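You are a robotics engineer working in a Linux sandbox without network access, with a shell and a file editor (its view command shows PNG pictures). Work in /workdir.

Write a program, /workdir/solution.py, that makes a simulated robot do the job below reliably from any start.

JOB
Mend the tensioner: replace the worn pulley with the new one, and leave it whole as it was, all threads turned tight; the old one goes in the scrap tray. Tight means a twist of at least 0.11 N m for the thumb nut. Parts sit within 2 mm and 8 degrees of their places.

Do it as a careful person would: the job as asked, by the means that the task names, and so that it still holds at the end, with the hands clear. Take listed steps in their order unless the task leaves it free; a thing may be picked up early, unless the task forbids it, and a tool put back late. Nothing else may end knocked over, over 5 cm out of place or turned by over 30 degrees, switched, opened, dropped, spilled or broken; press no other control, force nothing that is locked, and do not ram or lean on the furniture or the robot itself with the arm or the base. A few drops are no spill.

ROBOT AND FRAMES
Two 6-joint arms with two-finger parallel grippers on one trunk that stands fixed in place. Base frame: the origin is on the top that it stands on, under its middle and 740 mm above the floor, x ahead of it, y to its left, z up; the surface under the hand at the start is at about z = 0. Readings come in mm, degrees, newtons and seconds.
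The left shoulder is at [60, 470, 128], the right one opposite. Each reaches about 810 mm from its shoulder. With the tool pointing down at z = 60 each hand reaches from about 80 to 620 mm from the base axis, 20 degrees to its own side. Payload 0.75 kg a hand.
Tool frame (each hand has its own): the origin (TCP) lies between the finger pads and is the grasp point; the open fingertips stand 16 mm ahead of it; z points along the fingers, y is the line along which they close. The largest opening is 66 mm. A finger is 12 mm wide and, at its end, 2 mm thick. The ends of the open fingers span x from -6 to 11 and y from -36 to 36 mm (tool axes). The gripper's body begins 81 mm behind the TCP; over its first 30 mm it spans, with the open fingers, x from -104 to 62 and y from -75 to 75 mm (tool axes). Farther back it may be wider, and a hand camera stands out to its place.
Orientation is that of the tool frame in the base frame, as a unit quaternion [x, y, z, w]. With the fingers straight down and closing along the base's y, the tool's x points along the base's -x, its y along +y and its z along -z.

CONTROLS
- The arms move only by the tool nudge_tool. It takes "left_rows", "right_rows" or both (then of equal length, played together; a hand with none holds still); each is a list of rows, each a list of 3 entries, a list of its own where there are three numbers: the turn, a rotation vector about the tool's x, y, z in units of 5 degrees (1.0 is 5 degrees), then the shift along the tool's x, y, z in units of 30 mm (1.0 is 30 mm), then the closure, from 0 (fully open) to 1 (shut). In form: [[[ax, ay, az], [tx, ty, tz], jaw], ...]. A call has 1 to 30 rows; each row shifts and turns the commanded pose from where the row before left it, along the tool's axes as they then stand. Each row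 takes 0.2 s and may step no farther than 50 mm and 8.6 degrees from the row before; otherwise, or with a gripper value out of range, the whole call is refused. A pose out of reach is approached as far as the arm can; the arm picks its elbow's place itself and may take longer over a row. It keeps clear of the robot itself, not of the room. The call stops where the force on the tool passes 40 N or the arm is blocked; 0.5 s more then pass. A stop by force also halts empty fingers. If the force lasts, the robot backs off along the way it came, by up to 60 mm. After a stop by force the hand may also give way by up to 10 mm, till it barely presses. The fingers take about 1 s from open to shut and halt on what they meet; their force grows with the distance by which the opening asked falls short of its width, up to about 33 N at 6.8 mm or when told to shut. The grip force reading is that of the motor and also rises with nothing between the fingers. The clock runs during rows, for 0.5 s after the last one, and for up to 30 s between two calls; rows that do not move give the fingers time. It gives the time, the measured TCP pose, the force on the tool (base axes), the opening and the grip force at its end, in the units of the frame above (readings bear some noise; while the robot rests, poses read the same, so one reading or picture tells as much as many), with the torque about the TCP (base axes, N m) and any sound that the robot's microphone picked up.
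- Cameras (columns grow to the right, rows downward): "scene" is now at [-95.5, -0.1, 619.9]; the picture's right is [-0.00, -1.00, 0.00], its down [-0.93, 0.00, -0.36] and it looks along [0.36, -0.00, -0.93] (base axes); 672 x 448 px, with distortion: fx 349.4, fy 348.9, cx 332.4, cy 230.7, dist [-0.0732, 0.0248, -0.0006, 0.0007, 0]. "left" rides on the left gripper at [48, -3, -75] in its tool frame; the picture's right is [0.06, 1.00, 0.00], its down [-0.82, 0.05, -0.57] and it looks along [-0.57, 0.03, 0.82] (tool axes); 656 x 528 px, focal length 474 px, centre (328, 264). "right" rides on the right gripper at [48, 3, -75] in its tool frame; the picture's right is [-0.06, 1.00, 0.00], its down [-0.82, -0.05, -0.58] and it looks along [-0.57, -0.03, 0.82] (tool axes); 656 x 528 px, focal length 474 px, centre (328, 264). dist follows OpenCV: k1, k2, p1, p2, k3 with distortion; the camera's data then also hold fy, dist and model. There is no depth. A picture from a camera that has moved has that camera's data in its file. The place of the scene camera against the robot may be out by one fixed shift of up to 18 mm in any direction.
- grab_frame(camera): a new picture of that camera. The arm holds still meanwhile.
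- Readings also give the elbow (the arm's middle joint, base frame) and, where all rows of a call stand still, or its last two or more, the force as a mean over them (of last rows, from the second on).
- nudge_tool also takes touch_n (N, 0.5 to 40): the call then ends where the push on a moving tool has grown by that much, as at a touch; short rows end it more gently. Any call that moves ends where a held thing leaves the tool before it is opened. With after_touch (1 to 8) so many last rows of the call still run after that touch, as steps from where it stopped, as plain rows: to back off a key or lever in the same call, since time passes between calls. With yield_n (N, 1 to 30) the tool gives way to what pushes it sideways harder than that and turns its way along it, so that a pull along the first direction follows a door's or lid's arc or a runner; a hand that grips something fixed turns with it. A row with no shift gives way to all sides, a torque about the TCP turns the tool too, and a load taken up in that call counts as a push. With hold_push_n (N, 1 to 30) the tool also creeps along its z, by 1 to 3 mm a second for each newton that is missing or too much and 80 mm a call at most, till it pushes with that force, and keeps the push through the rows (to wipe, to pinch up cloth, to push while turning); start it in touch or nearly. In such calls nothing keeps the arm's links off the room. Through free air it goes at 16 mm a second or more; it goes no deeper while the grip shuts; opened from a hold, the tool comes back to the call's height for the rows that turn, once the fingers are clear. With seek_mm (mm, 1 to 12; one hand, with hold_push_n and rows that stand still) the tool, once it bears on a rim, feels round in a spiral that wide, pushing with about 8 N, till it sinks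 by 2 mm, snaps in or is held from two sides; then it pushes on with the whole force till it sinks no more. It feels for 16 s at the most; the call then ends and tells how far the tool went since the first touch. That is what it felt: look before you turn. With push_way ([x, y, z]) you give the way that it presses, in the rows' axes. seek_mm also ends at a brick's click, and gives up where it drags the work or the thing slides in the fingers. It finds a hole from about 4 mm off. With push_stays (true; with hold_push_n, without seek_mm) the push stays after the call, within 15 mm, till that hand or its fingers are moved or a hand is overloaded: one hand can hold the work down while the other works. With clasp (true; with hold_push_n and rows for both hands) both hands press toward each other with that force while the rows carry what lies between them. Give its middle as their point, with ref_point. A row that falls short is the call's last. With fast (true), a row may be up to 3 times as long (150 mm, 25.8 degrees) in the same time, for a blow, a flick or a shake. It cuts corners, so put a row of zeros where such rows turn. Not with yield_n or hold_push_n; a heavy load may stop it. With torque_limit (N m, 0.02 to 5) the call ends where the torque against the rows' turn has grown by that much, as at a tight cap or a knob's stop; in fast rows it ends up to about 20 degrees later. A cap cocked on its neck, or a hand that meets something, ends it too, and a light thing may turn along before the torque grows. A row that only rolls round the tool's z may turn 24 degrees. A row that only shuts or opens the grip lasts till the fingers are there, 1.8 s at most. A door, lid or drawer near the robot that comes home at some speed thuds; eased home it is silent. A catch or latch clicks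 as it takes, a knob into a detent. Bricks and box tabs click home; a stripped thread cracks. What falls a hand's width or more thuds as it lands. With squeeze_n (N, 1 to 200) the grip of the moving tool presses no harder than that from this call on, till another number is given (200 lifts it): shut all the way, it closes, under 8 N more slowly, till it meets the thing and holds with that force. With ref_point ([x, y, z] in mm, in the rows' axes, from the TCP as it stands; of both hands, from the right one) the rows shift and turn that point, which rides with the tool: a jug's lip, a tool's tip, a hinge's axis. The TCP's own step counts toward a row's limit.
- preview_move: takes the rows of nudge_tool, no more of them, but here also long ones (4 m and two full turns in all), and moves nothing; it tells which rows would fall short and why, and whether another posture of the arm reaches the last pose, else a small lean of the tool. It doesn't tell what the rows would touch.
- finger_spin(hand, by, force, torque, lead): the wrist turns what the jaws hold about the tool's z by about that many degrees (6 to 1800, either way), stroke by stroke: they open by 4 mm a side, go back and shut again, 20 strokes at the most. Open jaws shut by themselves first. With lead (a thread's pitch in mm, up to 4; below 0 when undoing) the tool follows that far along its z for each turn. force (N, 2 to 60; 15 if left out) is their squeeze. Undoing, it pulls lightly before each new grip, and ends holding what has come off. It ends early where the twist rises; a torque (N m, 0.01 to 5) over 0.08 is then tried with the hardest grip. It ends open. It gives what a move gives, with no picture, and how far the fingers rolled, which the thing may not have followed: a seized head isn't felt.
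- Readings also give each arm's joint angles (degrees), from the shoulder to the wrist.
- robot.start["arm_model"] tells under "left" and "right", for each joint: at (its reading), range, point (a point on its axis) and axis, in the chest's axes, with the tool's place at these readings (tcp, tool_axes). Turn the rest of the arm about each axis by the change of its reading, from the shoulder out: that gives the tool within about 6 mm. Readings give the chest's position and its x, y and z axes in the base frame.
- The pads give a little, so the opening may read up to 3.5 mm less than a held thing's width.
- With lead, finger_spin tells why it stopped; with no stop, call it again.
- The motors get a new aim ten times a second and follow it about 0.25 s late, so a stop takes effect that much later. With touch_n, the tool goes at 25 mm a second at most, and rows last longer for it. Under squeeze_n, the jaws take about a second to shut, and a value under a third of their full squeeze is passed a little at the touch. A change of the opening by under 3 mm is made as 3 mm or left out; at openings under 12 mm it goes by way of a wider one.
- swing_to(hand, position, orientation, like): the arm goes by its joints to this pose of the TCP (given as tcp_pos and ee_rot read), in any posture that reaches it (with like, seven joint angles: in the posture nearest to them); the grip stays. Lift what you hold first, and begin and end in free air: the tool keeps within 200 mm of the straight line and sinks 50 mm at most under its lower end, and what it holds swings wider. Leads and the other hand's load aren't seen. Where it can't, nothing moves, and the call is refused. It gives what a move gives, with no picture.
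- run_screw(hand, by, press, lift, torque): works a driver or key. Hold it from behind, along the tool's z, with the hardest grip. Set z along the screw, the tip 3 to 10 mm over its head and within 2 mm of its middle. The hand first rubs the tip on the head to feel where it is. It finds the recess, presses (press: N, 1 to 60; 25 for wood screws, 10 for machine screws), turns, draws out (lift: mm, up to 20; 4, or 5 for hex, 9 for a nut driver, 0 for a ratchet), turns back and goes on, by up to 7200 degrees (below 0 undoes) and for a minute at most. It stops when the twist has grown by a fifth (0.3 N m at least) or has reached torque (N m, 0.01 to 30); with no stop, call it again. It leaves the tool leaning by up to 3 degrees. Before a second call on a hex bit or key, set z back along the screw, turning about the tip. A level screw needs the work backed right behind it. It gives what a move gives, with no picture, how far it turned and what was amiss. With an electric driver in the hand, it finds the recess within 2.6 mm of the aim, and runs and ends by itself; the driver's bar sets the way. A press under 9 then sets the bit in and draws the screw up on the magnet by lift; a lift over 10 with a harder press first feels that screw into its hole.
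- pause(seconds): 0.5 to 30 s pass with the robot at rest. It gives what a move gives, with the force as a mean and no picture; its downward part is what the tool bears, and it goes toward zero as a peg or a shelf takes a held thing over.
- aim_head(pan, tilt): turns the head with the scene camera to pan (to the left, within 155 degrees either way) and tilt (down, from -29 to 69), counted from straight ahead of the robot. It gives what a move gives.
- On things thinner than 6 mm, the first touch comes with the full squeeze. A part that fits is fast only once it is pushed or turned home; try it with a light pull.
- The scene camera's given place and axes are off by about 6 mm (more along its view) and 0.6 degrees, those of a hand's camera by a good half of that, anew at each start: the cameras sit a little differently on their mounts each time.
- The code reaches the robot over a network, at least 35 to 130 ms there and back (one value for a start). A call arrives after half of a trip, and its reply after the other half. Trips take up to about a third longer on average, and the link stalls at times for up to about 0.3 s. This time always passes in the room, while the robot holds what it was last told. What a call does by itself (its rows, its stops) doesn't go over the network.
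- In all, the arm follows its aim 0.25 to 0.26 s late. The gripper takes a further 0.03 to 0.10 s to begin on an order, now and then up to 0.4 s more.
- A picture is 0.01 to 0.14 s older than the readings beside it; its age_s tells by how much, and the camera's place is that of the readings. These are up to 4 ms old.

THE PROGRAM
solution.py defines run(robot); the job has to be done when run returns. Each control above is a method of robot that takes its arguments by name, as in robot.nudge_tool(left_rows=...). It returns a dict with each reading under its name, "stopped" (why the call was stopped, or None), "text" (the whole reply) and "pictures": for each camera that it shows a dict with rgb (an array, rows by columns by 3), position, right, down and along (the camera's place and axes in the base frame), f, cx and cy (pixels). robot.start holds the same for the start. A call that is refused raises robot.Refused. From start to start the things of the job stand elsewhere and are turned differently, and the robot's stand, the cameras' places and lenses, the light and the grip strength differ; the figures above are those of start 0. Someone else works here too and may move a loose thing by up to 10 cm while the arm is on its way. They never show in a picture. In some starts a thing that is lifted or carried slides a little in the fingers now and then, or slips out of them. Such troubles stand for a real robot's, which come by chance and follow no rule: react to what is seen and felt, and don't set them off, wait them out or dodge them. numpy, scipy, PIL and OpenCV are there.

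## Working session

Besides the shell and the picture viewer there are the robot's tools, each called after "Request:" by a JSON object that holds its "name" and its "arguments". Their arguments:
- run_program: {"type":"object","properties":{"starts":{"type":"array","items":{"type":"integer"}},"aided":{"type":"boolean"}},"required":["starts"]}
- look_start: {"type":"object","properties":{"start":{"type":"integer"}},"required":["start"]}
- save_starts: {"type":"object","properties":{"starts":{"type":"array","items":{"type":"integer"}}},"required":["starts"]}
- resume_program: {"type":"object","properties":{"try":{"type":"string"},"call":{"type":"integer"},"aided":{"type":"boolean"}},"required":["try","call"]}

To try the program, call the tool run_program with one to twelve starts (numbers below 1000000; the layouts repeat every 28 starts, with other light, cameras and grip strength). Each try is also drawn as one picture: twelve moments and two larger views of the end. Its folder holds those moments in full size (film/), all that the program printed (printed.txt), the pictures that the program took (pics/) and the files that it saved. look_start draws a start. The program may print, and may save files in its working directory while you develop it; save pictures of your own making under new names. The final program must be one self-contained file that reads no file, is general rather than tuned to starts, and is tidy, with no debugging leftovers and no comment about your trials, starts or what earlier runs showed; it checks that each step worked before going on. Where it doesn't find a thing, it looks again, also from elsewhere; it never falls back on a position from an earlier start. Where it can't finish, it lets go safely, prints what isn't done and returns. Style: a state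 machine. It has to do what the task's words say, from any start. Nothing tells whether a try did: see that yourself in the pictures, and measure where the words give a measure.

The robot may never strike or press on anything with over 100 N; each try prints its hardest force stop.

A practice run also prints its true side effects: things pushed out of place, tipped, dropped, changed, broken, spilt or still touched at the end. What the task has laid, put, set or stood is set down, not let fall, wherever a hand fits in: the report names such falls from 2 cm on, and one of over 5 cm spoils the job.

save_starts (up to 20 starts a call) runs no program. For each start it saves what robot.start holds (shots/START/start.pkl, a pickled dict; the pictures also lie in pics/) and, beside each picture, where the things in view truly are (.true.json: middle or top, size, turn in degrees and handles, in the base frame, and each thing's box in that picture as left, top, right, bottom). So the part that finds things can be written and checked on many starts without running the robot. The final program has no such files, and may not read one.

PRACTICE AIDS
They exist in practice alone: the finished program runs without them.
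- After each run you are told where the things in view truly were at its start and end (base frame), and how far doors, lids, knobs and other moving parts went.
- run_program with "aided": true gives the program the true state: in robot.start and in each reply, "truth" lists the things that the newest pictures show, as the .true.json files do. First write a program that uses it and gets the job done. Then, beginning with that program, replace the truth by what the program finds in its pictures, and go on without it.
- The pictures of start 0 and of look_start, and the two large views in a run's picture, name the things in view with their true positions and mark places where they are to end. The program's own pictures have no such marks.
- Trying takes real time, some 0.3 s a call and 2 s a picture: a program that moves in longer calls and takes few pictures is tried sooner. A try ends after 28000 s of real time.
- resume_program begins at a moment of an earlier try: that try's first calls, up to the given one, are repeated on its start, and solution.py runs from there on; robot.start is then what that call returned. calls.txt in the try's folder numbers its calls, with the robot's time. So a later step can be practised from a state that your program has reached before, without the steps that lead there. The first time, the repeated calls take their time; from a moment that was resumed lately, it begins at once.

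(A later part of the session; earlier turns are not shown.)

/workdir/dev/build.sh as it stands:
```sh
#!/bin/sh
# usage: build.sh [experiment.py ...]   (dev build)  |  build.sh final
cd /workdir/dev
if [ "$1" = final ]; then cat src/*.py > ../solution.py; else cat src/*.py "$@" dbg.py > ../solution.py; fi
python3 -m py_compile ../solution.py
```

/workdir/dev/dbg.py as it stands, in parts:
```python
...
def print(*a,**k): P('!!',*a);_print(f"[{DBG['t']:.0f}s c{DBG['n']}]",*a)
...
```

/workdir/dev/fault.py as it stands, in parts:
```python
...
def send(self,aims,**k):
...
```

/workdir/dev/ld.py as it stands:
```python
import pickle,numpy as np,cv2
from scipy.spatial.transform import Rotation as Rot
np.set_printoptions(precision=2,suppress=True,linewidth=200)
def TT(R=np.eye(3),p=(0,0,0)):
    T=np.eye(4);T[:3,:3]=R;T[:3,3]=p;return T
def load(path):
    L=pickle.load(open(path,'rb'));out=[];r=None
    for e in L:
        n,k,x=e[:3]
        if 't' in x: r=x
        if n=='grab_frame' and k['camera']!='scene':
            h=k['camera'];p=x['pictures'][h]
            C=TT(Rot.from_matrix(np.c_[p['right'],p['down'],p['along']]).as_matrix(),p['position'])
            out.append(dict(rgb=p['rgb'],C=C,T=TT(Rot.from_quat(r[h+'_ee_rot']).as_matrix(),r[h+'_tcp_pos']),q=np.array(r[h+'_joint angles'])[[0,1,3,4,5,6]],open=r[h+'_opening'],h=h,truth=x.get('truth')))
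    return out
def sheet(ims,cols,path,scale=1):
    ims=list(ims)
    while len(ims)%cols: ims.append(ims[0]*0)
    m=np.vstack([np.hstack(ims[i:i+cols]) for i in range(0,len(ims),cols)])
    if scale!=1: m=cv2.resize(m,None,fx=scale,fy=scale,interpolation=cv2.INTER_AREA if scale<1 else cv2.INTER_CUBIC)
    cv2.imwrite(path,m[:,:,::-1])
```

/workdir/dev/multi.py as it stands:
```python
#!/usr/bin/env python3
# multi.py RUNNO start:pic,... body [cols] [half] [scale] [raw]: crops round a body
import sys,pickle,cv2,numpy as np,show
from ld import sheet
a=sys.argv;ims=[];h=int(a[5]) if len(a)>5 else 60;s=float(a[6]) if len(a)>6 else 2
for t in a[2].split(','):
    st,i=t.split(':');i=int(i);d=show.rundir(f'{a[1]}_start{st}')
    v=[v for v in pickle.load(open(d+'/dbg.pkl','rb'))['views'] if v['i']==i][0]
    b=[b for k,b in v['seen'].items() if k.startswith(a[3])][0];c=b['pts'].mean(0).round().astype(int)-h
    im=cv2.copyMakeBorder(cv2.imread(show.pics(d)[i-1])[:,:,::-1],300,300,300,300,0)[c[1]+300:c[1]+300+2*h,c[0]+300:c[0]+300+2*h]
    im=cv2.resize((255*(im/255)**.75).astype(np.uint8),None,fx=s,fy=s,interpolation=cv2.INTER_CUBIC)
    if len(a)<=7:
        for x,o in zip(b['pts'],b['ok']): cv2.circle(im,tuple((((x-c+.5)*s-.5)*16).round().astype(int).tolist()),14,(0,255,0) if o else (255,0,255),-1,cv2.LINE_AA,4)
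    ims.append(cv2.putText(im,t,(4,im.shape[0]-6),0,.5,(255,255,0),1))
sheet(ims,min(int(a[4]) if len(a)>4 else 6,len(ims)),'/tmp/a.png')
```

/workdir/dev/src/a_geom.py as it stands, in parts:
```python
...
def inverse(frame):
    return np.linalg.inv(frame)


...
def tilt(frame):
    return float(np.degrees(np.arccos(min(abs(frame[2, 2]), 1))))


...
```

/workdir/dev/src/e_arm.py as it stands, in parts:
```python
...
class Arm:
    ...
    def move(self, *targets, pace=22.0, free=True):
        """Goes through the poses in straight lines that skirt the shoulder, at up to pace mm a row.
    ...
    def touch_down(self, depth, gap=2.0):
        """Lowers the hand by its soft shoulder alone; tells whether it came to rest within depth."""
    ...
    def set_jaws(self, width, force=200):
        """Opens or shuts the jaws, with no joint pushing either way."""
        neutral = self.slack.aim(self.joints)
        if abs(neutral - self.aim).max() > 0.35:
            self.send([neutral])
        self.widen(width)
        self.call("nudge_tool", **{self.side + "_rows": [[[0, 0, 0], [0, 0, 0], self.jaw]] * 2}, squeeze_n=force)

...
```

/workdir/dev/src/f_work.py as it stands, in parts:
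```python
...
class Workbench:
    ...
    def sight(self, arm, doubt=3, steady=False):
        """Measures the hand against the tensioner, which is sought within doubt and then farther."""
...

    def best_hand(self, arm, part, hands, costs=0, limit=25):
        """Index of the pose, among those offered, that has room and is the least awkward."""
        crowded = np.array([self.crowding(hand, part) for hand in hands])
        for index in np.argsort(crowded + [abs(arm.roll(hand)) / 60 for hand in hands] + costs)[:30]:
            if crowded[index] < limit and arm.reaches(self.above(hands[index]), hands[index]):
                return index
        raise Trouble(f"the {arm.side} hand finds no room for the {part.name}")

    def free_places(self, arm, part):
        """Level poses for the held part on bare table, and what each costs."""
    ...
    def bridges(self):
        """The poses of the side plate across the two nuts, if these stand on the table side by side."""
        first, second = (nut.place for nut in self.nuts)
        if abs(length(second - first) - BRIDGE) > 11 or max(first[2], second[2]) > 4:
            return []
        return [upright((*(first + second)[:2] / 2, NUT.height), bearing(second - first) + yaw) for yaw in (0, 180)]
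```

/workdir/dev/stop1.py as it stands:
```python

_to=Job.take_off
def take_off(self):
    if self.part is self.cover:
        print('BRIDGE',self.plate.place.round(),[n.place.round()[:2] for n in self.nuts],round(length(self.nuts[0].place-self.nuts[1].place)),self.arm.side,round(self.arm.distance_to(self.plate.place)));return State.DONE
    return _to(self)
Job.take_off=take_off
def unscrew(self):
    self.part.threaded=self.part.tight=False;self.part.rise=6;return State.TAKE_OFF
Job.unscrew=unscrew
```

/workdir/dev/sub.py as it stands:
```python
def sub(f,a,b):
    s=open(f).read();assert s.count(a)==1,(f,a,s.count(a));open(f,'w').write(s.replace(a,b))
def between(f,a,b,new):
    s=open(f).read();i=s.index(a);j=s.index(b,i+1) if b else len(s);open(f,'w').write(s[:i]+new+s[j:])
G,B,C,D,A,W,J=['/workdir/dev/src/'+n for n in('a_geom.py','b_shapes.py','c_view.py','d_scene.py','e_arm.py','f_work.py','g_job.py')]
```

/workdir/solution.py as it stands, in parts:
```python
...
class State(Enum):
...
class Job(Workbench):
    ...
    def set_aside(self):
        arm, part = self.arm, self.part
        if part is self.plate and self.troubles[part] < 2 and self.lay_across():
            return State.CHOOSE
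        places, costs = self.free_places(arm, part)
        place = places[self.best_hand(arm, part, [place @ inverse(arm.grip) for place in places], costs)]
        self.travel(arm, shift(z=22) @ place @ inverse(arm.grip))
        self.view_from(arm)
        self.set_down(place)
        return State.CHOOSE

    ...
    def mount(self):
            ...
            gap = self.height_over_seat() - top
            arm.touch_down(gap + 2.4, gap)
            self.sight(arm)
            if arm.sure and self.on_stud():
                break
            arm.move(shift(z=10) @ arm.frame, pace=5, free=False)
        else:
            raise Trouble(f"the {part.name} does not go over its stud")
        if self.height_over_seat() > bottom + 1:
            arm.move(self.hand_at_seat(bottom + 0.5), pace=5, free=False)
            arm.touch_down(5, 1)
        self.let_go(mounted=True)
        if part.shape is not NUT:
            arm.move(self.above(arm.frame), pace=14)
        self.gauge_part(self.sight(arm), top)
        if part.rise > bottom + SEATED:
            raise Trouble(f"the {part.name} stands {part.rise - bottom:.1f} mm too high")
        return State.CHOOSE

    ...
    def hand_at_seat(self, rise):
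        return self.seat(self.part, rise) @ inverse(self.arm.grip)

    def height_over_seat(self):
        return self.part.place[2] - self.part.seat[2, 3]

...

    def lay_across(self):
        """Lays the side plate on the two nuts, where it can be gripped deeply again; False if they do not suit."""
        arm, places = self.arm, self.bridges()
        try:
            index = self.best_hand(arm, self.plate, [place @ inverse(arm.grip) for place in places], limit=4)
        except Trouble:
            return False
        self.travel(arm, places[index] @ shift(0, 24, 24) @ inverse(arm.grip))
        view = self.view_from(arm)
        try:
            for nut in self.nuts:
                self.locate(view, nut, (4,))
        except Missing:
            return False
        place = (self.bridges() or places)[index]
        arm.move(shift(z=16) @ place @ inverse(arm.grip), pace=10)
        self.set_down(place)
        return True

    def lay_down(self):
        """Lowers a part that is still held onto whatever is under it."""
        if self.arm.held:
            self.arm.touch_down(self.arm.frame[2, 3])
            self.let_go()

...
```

View /tmp/a.png

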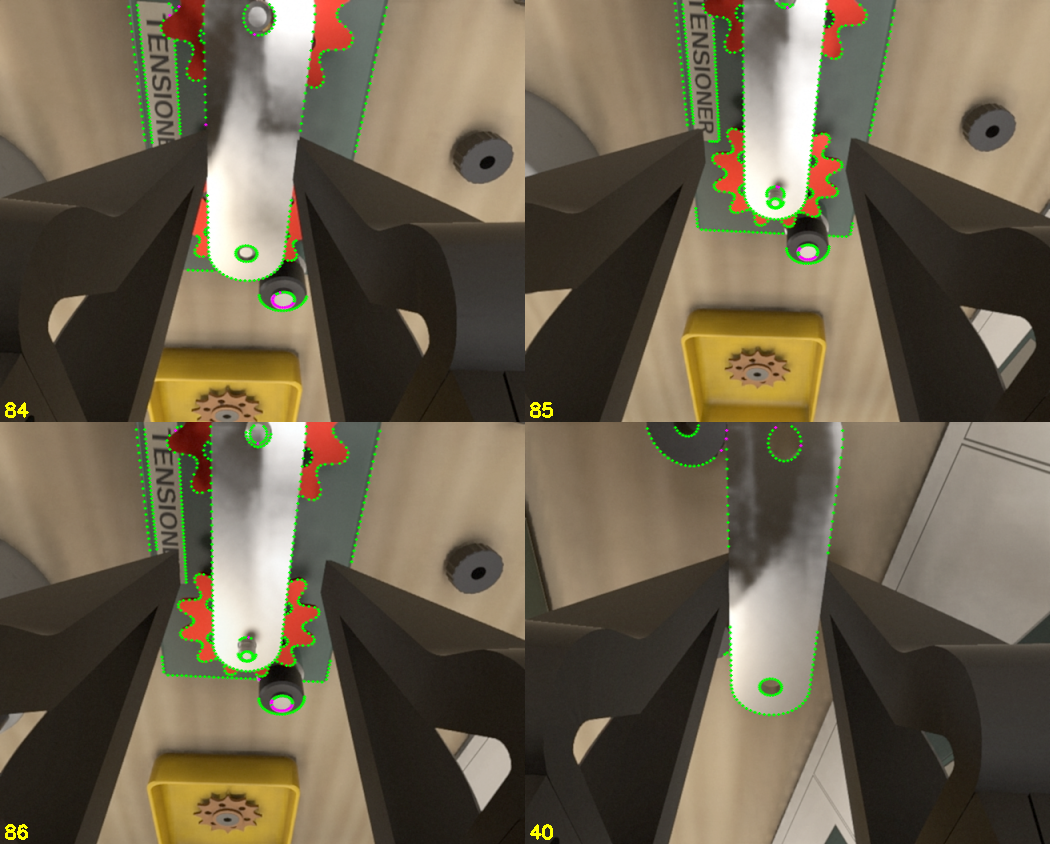

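```bash
cd /workdir/dev; cat > cg.py <<'EOF'
import sys;sys.path.insert(0,'/workdir/dev')
from vlib import *
import glob
np.set_printoptions(precision=1,suppress=True)
R=[]
for f in sorted(glob.glob(f'/workdir/runs/{sys.argv[1]}*/')):
    D=pickle.load(open(f+'dbg.pkl','rb'));keys=sorted(D['snap']);prev=None
    for v in D['views']:
        k=max(k for k in keys if k<v['n']);name,s=D['snap'][k];S=pickle.loads(s)
        if S['part'] is None: continue
        nm=S['b'][S['part']]['name']
        if nm.endswith(sys.argv[2]) and nm in v['seen'] and 10<v['opening']<23 and name==sys.argv[3]:
            g=v['seen'][nm]['rel'];L=D['log'][v['n']-3]
            before=inverse(L['frame'])@prev['frame']@prev['seen'][nm]['rel']
            R.append((v['opening'],f[-12:-1],v['i'],before[:3,3],g[:3,3],round(tilt(g),1),round(v['seen'][nm]['sup'][0],2),L['x'][v['side']+'_gripper_force']))
        prev=v
for r in sorted(R,key=lambda r:r[0]): print(*r)
EOF
python3 cg.py '02[4-7]' cover pick_up; python3 multi.py 027 48:75,48:76 bearing 2 90 3
```

```text
17.3 027_start48 82 [ 6.6 -0.7  1.6] [8.5 0.1 0.2] 1.8 0.98 32.6
17.5 /024_start1 70 [ 4.4 -2.6  0.5] [4.6 0.1 0.6] 0.9 1.0 32.4
17.5 024_start22 65 [3.7 1.3 1.1] [3.1 0.1 1.5] 1.5 0.98 33.6
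17.5 025_start34 69 [ 4.4 -1.3  0.3] [ 4.2 -0.   0.3] 0.7 1.0 32.9
17.5 026_start43 71 [3.2 0.1 1.2] [2.9 0.1 1.5] 0.7 1.0 33.2
17.5 027_start55 71 [ 4.1 -0.1  0.8] [3.6 0.  2. ] 0.5 0.98 32.8
17.6 /024_start2 70 [ 3.4 -1.2 -0.8] [2.7 0.  0.8] 2.2 1.0 32.7
17.6 /024_start6 65 [ 3.7 -0.   1. ] [ 3.3 -0.   1.8] 0.8 1.0 33.1
17.6 026_start42 79 [ 2.9 -1.1  0.1] [2.8 0.1 1. ] 1.7 0.89 33.0
17.6 027_start48 76 [ 3.2 -0.7 -0.4] [3.8 0.1 0.4] 2.7 0.95 33.2
17.6 027_start56 66 [ 3.7 -1.8  1.1] [4.  0.1 1.4] 0.3 0.98 31.6
17.6 027_start58 75 [ 2.8 -0.2  2.2] [3.4 0.2 3.3] 7.7 0.98 33.5
17.7 026_start41 70 [3.3 1.1 0.5] [3.  0.  0.9] 1.4 0.98 33.4
17.7 027_start57 72 [2.4 0.3 0.9] [2.4 0.1 1.1] 0.2 1.0 32.6
17.8 025_start30 81 [ 4.3 -0.5  2.6] [ 4.4 -0.   2.4] 0.8 1.0 32.6
17.8 027_start50 66 [ 5.4 -0.3  1.7] [ 4.8 -0.1  2.4] 0.3 1.0 32.7
18.0 024_start10 71 [ 4.2 -0.5  2.2] [ 4.5 -0.   2. ] 0.7 0.98 33.0
18.0 025_start26 76 [3.2 1.5 1.2] [3.4 0.1 1.3] 0.3 1.0 33.1
18.0 025_start32 70 [3.9 0.2 0.7] [ 3.9 -0.1  0.9] 0.6 1.0 32.5
18.0 025_start37 70 [3.5 1.5 0.3] [3.4 0.1 0.6] 0.1 1.0 32.6
18.1 024_start24 69 [ 2.8 -0.6  1. ] [2.6 0.1 1.2] 0.5 1.0 31.6
18.1 027_start54 71 [ 3.9 -1.   1.2] [3.8 0.  1.5] 1.3 1.0 33.7
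18.2 /024_start9 70 [ 3.  -0.2  0.5] [2.8 0.2 1.2] 0.6 0.98 33.6
18.2 025_start28 75 [2.9 0.8 1.3] [2.7 0.1 1.3] 1.9 1.0 33.1
18.5 024_start15 70 [3.8 1.1 0.8] [3.6 0.  1.2] 0.8 0.96 33.0
18.5 027_start53 71 [ 3.  -1.  -0.1] [2.5 0.1 0.9] 2.7 0.89 33.1
18.6 /024_start4 77 [2.9 0.7 0.5] [2.5 0.1 1.4] 0.9 0.96 33.2
18.6 026_start45 70 [ 3.8 -0.5  0.4] [ 3.6 -0.1  1.2] 1.1 0.98 33.1
18.7 025_start30 70 [ 3.2 -0.4  1.5] [ 2.9 -0.   1.9] 0.6 1.0 32.9
18.7 025_start32 81 [ 2.9 -0.5  1.2] [3.4 0.1 1.1] 1.1 0.91 33.1
18.7 026_start46 71 [4.3 0.1 1.6] [4.5 0.1 1.6] 1.7 0.96 33.1
18.7 027_start51 71 [ 2.5 -0.9  1. ] [2.4 0.  1.4] 0.9 1.0 32.9
18.8 /024_start3 70 [4.8 0.9 0.6] [ 5.  -0.1  0.5] 1.1 1.0 32.8
18.8 025_start36 69 [ 4.9 -0.3  0.3] [ 4.9 -0.   0.4] 0.3 1.0 32.4
18.8 026_start36 73 [4.1 0.7 0.2] [ 3.8 -0.   0.6] 0.4 1.0 33.0
18.8 026_start39 75 [3.4 1.2 0.2] [3.  0.1 1.1] 2.6 1.0 32.9
18.8 026_start40 70 [3.2 1.7 0.3] [3.1 0.1 1.1] 0.4 1.0 32.9
18.8 026_start44 76 [4.2 1.3 0.7] [3.8 0.1 1.5] 0.2 1.0 33.0
18.8 026_start45 77 [ 4.5 -0.6  2.1] [4.7 0.  2. ] 0.5 0.96 33.3
18.8 027_start47 71 [2.  0.5 0.2] [2.1 0.1 0.5] 0.5 1.0 32.9
18.8 027_start52 71 [3.2 0.1 0.8] [3.2 0.2 1.2] 2.2 0.98 32.1
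18.9 024_start19 70 [ 3.3 -1.1  0.3] [3.2 0.1 0.9] 0.5 0.98 33.2
18.9 027_start49 71 [ 3.  -0.6  0.8] [3.2 0.1 0.7] 1.2 1.0 32.8
```

View /tmp/a.png

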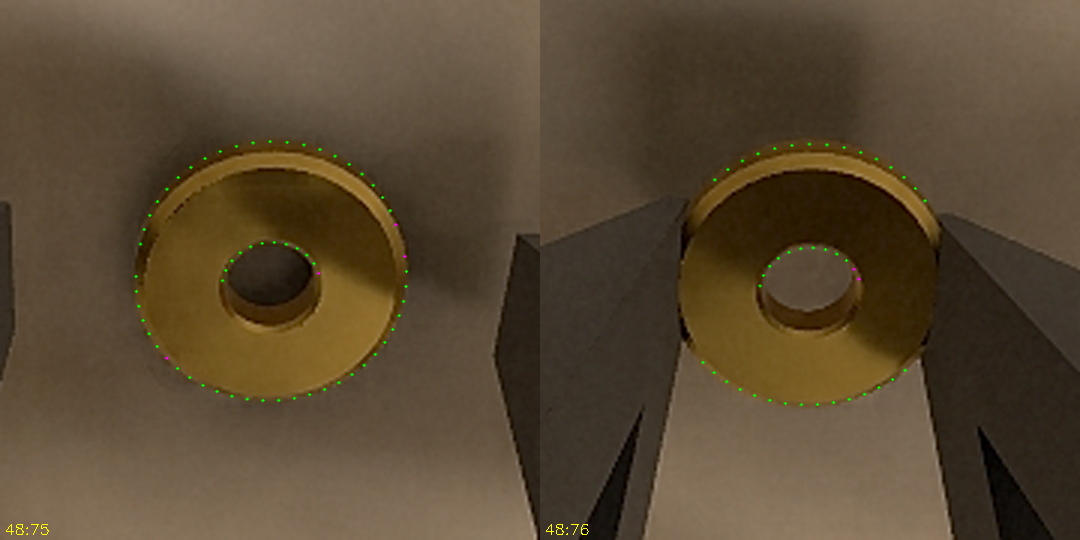

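```bash
cd /workdir/dev; for rp in 027_start58:75 025_start30:81 027_start50:66 024_start10:71 026_start45:77; do r=${rp%:*}; p=${rp#*:}; echo $r; grep -E " p$((p-1))\]" ../runs/$r/log.txt | cut -c1-130; done; cat calls.py | head -12
```

```text
027_start58
[506s c344 p74]   locate bearing cover [27.72 80.41  0.4 ] [-0.02  0.47 -0.08 -0.04  0.05  0.  ] bearin:0.75/63
[508s c346 p74]   touch True 4.4->2.9 [-1.  -0.4  4.2]
[510s c348 p74]   jaws (0,) 17.6 [-0.1 -5.8  0.5]
025_start30
[564s c368 p80]   locate bearing cover [ 85.47 139.32  -0.91] [-0.15 -0.1   0.3  -0.36 -0.03 -0.  ] bearin:1.00/63
[565s c369 p80]   touch True 1.8->1.8 [-1.5  9.2 12.2]
[567s c371 p80]   jaws (0,) 17.8 [-0.6  1.2  0. ]
027_start50
[447s c307 p65]   locate bearing cover [157.26 -16.13  -0.59] [ 0.26  0.14 -0.17  0.13  0.06 -0.  ] bearin:0.91/64
[450s c310 p65]   touch True 2.1->-0.2 [-3.1 12.   8.6]
[452s c312 p65]   jaws (0,) 17.8 [ 1.2 -7.3  0.2]
024_start10
[470s c316 p70]   locate bearing cover [  -8.14 -157.97    0.38] [-0.31  0.18  0.36  0.25 -0.26  0.  ] bearin:1.00/64
[471s c317 p70]   touch True 2.9->2.8 [ 1.2 -7.3 10.9]
[474s c319 p70]   jaws (0,) 18.0 [ 0.4 -1.4  0.2]
026_start45
[518s c342 p76]   locate bearing cover [212.79 191.42  -1.51] [ 0.04  0.06  0.27 -0.23 -0.14  0.  ] bearin:0.94/63
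[519s c343 p76]   touch True 1.1->0.5 [-3.   4.  11.5]
[521s c345 p76]   jaws (0,) 18.8 [ 0.4 -1.   0.8]
#!/usr/bin/env python3
# calls.py RUN a b
import pickle,sys,numpy as np,show
np.set_printoptions(precision=1,suppress=True,linewidth=200)
D=pickle.load(open(show.rundir(sys.argv[1])+'/dbg.pkl','rb'))
for e in D['log']:
    if int(sys.argv[2])<=e['n']<=int(sys.argv[3]) and e['c'] not in('preview_move','grab_frame'):
        f=e['frame'];print(e['n'],e['c'][:5],e['side'][0],f[:3,3],'yaw %.0f tilt %.0f'%(np.degrees(np.arctan2(-f[1,0],-f[0,0])),np.degrees(np.arccos(-f[2,2]))),e['x'].get(e['side']+'_force'),e['x'].get(e['side']+'_opening'),'lead',e['aim']-e['q'])
```

```bash
cd /workdir/dev; sed -i "s/10<v\['opening'\]<23/10<v['opening']<25/" cg.py; python3 cg.py '02[4-7]' plate pick_up | awk '{print $0}' | cut -c1-75 | awk 'NR%2==0' | head -20; python3 calls.py 025_start30 366 372; python3 calls.py 027_start50 305 313
```

```text
22.7 024_start19 80 [ 4.9 -2.5  0.5] [4.9 0.  0.6] 0.4 1.0 31.9
22.7 027_start52 80 [3.  0.1 0.4] [3.1 0.1 0.4] 0.9 1.0 33.5
22.7 027_start56 76 [ 3.5 -1.   0.6] [3.5 0.1 0.5] 0.2 1.0 31.5
22.8 024_start10 81 [ 3.6 -1.7  0.4] [3.6 0.  0.5] 0.7 1.0 32.6
22.8 024_start22 75 [ 3.6 -0.1  0.6] [3.7 0.  0.4] 0.3 1.0 32.9
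22.8 /024_start3 78 [ 3.7 -1.2  0.4] [3.7 0.  0.6] 0.5 0.97 33.2
22.8 025_start26 85 [3.  0.2 0.4] [3.1 0.  0.5] 0.4 0.98 33.2
22.8 025_start37 79 [3.4 0.6 0.5] [3.2 0.  0.5] 0.4 1.0 33.2
22.8 026_start42 94 [3.8 0.3 0.3] [ 3.7 -0.   0.4] 0.8 0.9 33.0
22.8 026_start44 84 [ 3.3 -0.1  0.7] [3.2 0.  0.5] 0.9 0.94 32.9
22.8 027_start47 80 [ 2.8 -0.2  0.2] [3.1 0.  0.3] 0.6 1.0 32.5
22.8 027_start53 81 [3.8 0.4 0.7] [ 3.5 -0.   0.6] 0.4 0.98 33.3
22.8 027_start57 82 [ 2.7 -0.   0.4] [2.6 0.  0.4] 0.9 0.99 33.6
22.9 /024_start4 87 [3.4 0.4 0.3] [3.4 0.1 0.6] 0.3 1.0 32.6
22.9 025_start30 90 [3.5 0.9 0.3] [ 3.6 -0.   0.5] 1.1 1.0 33.0
22.9 025_start36 78 [ 3.4 -0.2  0.2] [3.5 0.  0.3] 1.1 0.98 33.1
22.9 026_start41 79 [2.2 0.1 0.4] [2.3 0.  0.4] 0.9 0.99 32.7
22.9 027_start49 81 [-13.1   0.2   0.2] [-13.2  -0.1   0.4] 2.1 0.99 32.7
22.9 027_start50 75 [3.3 1.1 0.3] [3.1 0.  0.3] 0.8 0.99 33.0
367 nudge l [ 85.8 135.    1.8] yaw -90 tilt 0 [0.5, -1.1, 9.6] 35.6 lead [ 0.2 -0.1  0.4 -0.3 -0.5  0.3]
369 nudge l [ 85.8 135.    1.8] yaw -90 tilt 0 [-1.5, 9.2, 12.2] 35.4 lead [ 0.   0.7 -0.2  0.  -0.1  0.1]
370 nudge l [ 85.9 135.    1.7] yaw -90 tilt 0 [-2.0, 2.8, 6.4] 35.4 lead [ 0.  -0.9 -0.2 -0.  -0.1  0. ]
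371 nudge l [ 86.  135.    1.7] yaw -90 tilt 0 [-0.6, 1.2, 0.0] 17.8 lead [ 0.  -0.9 -0.2  0.  -0.1  0.1]
372 nudge l [ 85.7 136.2  14. ] yaw -90 tilt 1 [-0.9, 0.7, -5.5] 17.8 lead [ 0.  -2.1 -0.5 -0.  -0.2  0.3]
306 nudge l [158.5 -20.5   2.1] yaw -78 tilt 0 [0.7, -1.7, 3.3] 36.4 lead [ 0.  -0.3 -0.1  0.3  0.1 -0.3]
308 nudge l [158.3 -19.9  -0.2] yaw -78 tilt 1 [-2.8, 9.6, 5.1] 36.4 lead [ 0.  -0.2 -0.2 -0.1 -0.2  0.1]
309 nudge l [158.3 -19.9  -0.2] yaw -78 tilt 1 [-1.2, 5.7, 6.1] 36.4 lead [ 0.   0.  -0.2 -0.1 -0.2  0.1]
310 nudge l [158.4 -19.9  -0.2] yaw -78 tilt 1 [-3.1, 12.0, 8.6] 36.4 lead [ 0.   0.2 -0.1  0.  -0.3 -0. ]
311 nudge l [158.2 -19.9   1.1] yaw -78 tilt 1 [0.6, 2.1, -0.9] 36.4 lead [ 0.  -1.5 -0.2 -0.1 -0.3  0.1]
312 nudge l [158.7 -21.4   1.1] yaw -78 tilt 0 [1.2, -7.3, 0.2] 17.8 lead [ 0.  -1.5 -0.2 -0.1  0.1  0.1]
313 nudge l [158.5 -21.4  14.8] yaw -78 tilt 1 [0.1, 0.2, -4.3] 17.8 lead [ 0.  -3.  -0.4 -0.1 -0.1  0.1]
```

```bash
cd /workdir/dev; cat > /tmp/p.py <<'EOF'
import sys;sys.path.insert(0,'/workdir/dev')
from sub import *
between(J,"    def lay_across(","    def lay_down(","")
sub(J,'''        if part is self.plate and self.troubles[part] < 2 and self.lay_across():
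            return State.CHOOSE
        places, costs = self.free_places(arm, part)
''','''        places, costs = self.free_places(arm, part)
        if part is self.plate and self.troubles[part] < 2:
            bridges = self.bridges()
            places, costs = [*bridges, *places], [-1] * len(bridges) + list(costs)
''')
sub(W,"costs=0, limit=25):","costs=0):")
sub(W,"crowded[index] < limit and","crowded[index] < 25 and")
sub(W,'''"""The poses of the side plate across the two nuts, if these stand on the table side by side."""''','''"""The poses of the side plate across the two nuts on the table, where it can be gripped deeply."""''')
sub(J,'''        if self.height_over_seat() > bottom + 1:
            arm.move(self.hand_at_seat(bottom + 0.5), pace=5, free=False)
            arm.touch_down(5, 1)
''','''        for _ in range(3):
            if self.height_over_seat() > bottom + 1:
                arm.move(self.hand_at_seat(bottom + 0.5), pace=5, free=False)
                arm.touch_down(5, 1)
                self.sight(arm)
''')
sub(A,'''            self.send([neutral])
''','''            self.send([0.75 * neutral + 0.25 * self.aim])
''')
EOF
python3 /tmp/p.py; ./build.sh stop1.py; for s in 0 1 10 25; do python3 mock.py $s | head -1; done; grep -B12 -A3 -m1 "does not come off" ../runs/027_start48/log.txt | sed -E 's/(tensio|good p|new pu|bearin|other |side p|worn p):[0-9./]+ ?//g' | cut -c1-200; grep -A70 -m1 "STATE tighten second" ../runs/027_start58/log.txt | grep -v -E "sight|trim" | cut -c1-110 | awk '!/spin \(4,/ || NR%5==0' | head -50
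```

```text
[91s c91] BRIDGE [ 46. 194.  13.] [array([ 18., 207.]), array([ 74., 179.])] 63 left 276
[91s c91] BRIDGE [220.  32.  13.] [array([228.,  67.]), array([214.,  -3.])] 71 left 466
[91s c91] BRIDGE [ 227. -159.   13.] [array([ 242., -131.]), array([ 213., -187.])] 63 right 353
[91s c91] BRIDGE [  88. -188.   13.] [array([  60., -201.]), array([ 116., -173.])] 62 right 284
[261s c157 p29]   jaws (34,) 33.9 [ 0.3 -4.6 -0.3]
[263s c159 p30]   sight [-0.17  0.2   0.09  0.08  0.07 -0.02] first :0.94/80
[263s c159 p30]   gauge first thumb nut True rise 6.12 yaw 0.0 [ 0.94 80.  ]
[263s c159 p30] STATE take_off first thumb nut left
[265s c162 p31]   sight [ 0.07 -0.05  0.13  0.   -0.1  -0.04] first :0.94/80
[265s c162 p31]   gauge first thumb nut True rise 6.01 yaw 0.0 [ 0.94 80.  ]
[268s c164 p32]   sight [-0.06  0.22  0.13 -0.01  0.08 -0.08] first :0.96/81
[268s c164 p32]   gauge first thumb nut True rise 6.11 yaw 0.0 [ 0.95 80.  ]
[268s c164 p32]   trim [-0.54 -0.41 -1.79 -0.34  0.02  0.04]
[271s c167 p32]   jaws (0,) 20.2 [-0.9  1.6 -0.6]
[272s c169 p33]   sight [ 2.2  -0.94 -0.52 -0.03 -0.35  0.32] first :0.93/60 held [-0.14  0.54  6.71  1.    0.07  0.6 ] grip [ 1.79 -0.02  3.82] 0.0 F [ -0.1   1.9 -20.8]
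[274s c171 p33]   jaws (37.5,) 37.1 [ 0.6 -1.6 -0.3]
[274s c171 p33] !! TAKE_OFF: the first thumb nut does not come off
[274s c171 p33] STATE recover first thumb nut left
[278s c174 p33] STATE unscrew first thumb nut left
[286s c177 p34]   sight [ 0.19 -0.2  -0.09 -0.06  0.07  0.28] first :0.94/81
[937s c693 p141] STATE tighten second thumb nut left
[939s c695 p141]   jaws (0, 200) 20.5 [ 1.6 -3.6  1.3]
[940s c696 p141]   spin (10, 5.0) {} None rolled 9.8 tq 0.07 open 20.5 [-1.6  0.8  0.7]
[943s c698 p141]   spin (4, 2.0) {} None rolled 3.7 tq 0.03 open 20.5 [ 0.3  1.3 -0.6]
[944s c699 p141]   spin (10, 5.0) {} None rolled 10.4 tq 0.07 open 20.5 [0.  1.7 0.6]
[953s c707 p141]   spin (4, 2.0) {} None rolled 3.9 tq 0.05 open 20.5 [-1.2  2.7  0.7]
[959s c712 p141]   spin (4, 2.0) {} None rolled 3.9 tq 0.09 open 20.5 [-0.9  2.1  0.6]
[969s c721 p141]   spin (4, 2.0) {} None rolled 3.8 tq 0.04 open 20.4 [-0.3  0.3  0.6]
[984s c734 p141]   spin (4, 2.0) {} None rolled 3.5 tq 0.08 open 20.4 [ 0.   0.3 -0.3]
[990s c739 p141]   spin (4, 2.0) {} None rolled 3.7 tq 0.05 open 20.4 [-1.   1.9  0.2]
[996s c744 p141]   spin (4, 2.0) {} None rolled 3.8 tq 0.08 open 20.1 [-0.9  1.7 -0.4]
[1002s c749 p141]   spin (4, 2.0) {} None rolled 4.2 tq 0.06 open 20.0 [ 0.9 -5.1 -0.1]
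[1008s c754 p141]   spin (4, 2.0) {} None rolled 4.3 tq 0.08 open 20.0 [-0.6 -0.8  0. ]
[1018s c763 p141]   spin (4, 2.0) {} None rolled 3.6 tq 0.11 open 19.9 [-1.5 -1.2 -0.6]
[1030s c774 p141]   jaws (34,) 33.9 [ 1.1 -1.1 -0.6]
[1032s c776 p142]   gauge second thumb nut True rise 0.34 yaw -0.0 [ 0.85 81.  ]
[1036s c779 p142]   jaws (0, 200) 20.4 [0.4 2.3 0.2]
[1037s c780 p142]   spin (10, 5.0) {} None rolled 8.9 tq 0.23 open 20.5 [ 0.1 -0.9 -0.3]
[1050s c791 p142]   jaws (34,) 34.5 [ 0.6 -2.8  1.2]
[1051s c793 p143]   gauge second thumb nut True rise 0.28 yaw -0.0 [ 0.86 80.  ]
[1051s c793 p143] !! The second thumb nut is tight at 0.24 N m.
[1051s c793 p143] STATE inspect second thumb nut left
[1062s c798 p144]   locate scrap tray [ 113.97 -163.08   -0.24] [ 2.24 -3.96 -0.13 -0.   -0.07 -0.2 ] scrap :1
[1062s c798 p144]   locate worn pulley [ 113.48 -161.83    3.59] [-0.02 -0.22 -0.15 -0.13  0.03  0.37] scrap :
[1067s c799 p144] !! The tensioner is mended.
[1067s c799 p144] !! END
```

```bash
cd /workdir/dev; ./build.sh; python3 mock.py 9 0.02 | cut -c1-120 | grep -i -E "crash|not done"
```

```text
[1960s c1960] Not done: mount the first thumb nut, mount the second thumb nut
```

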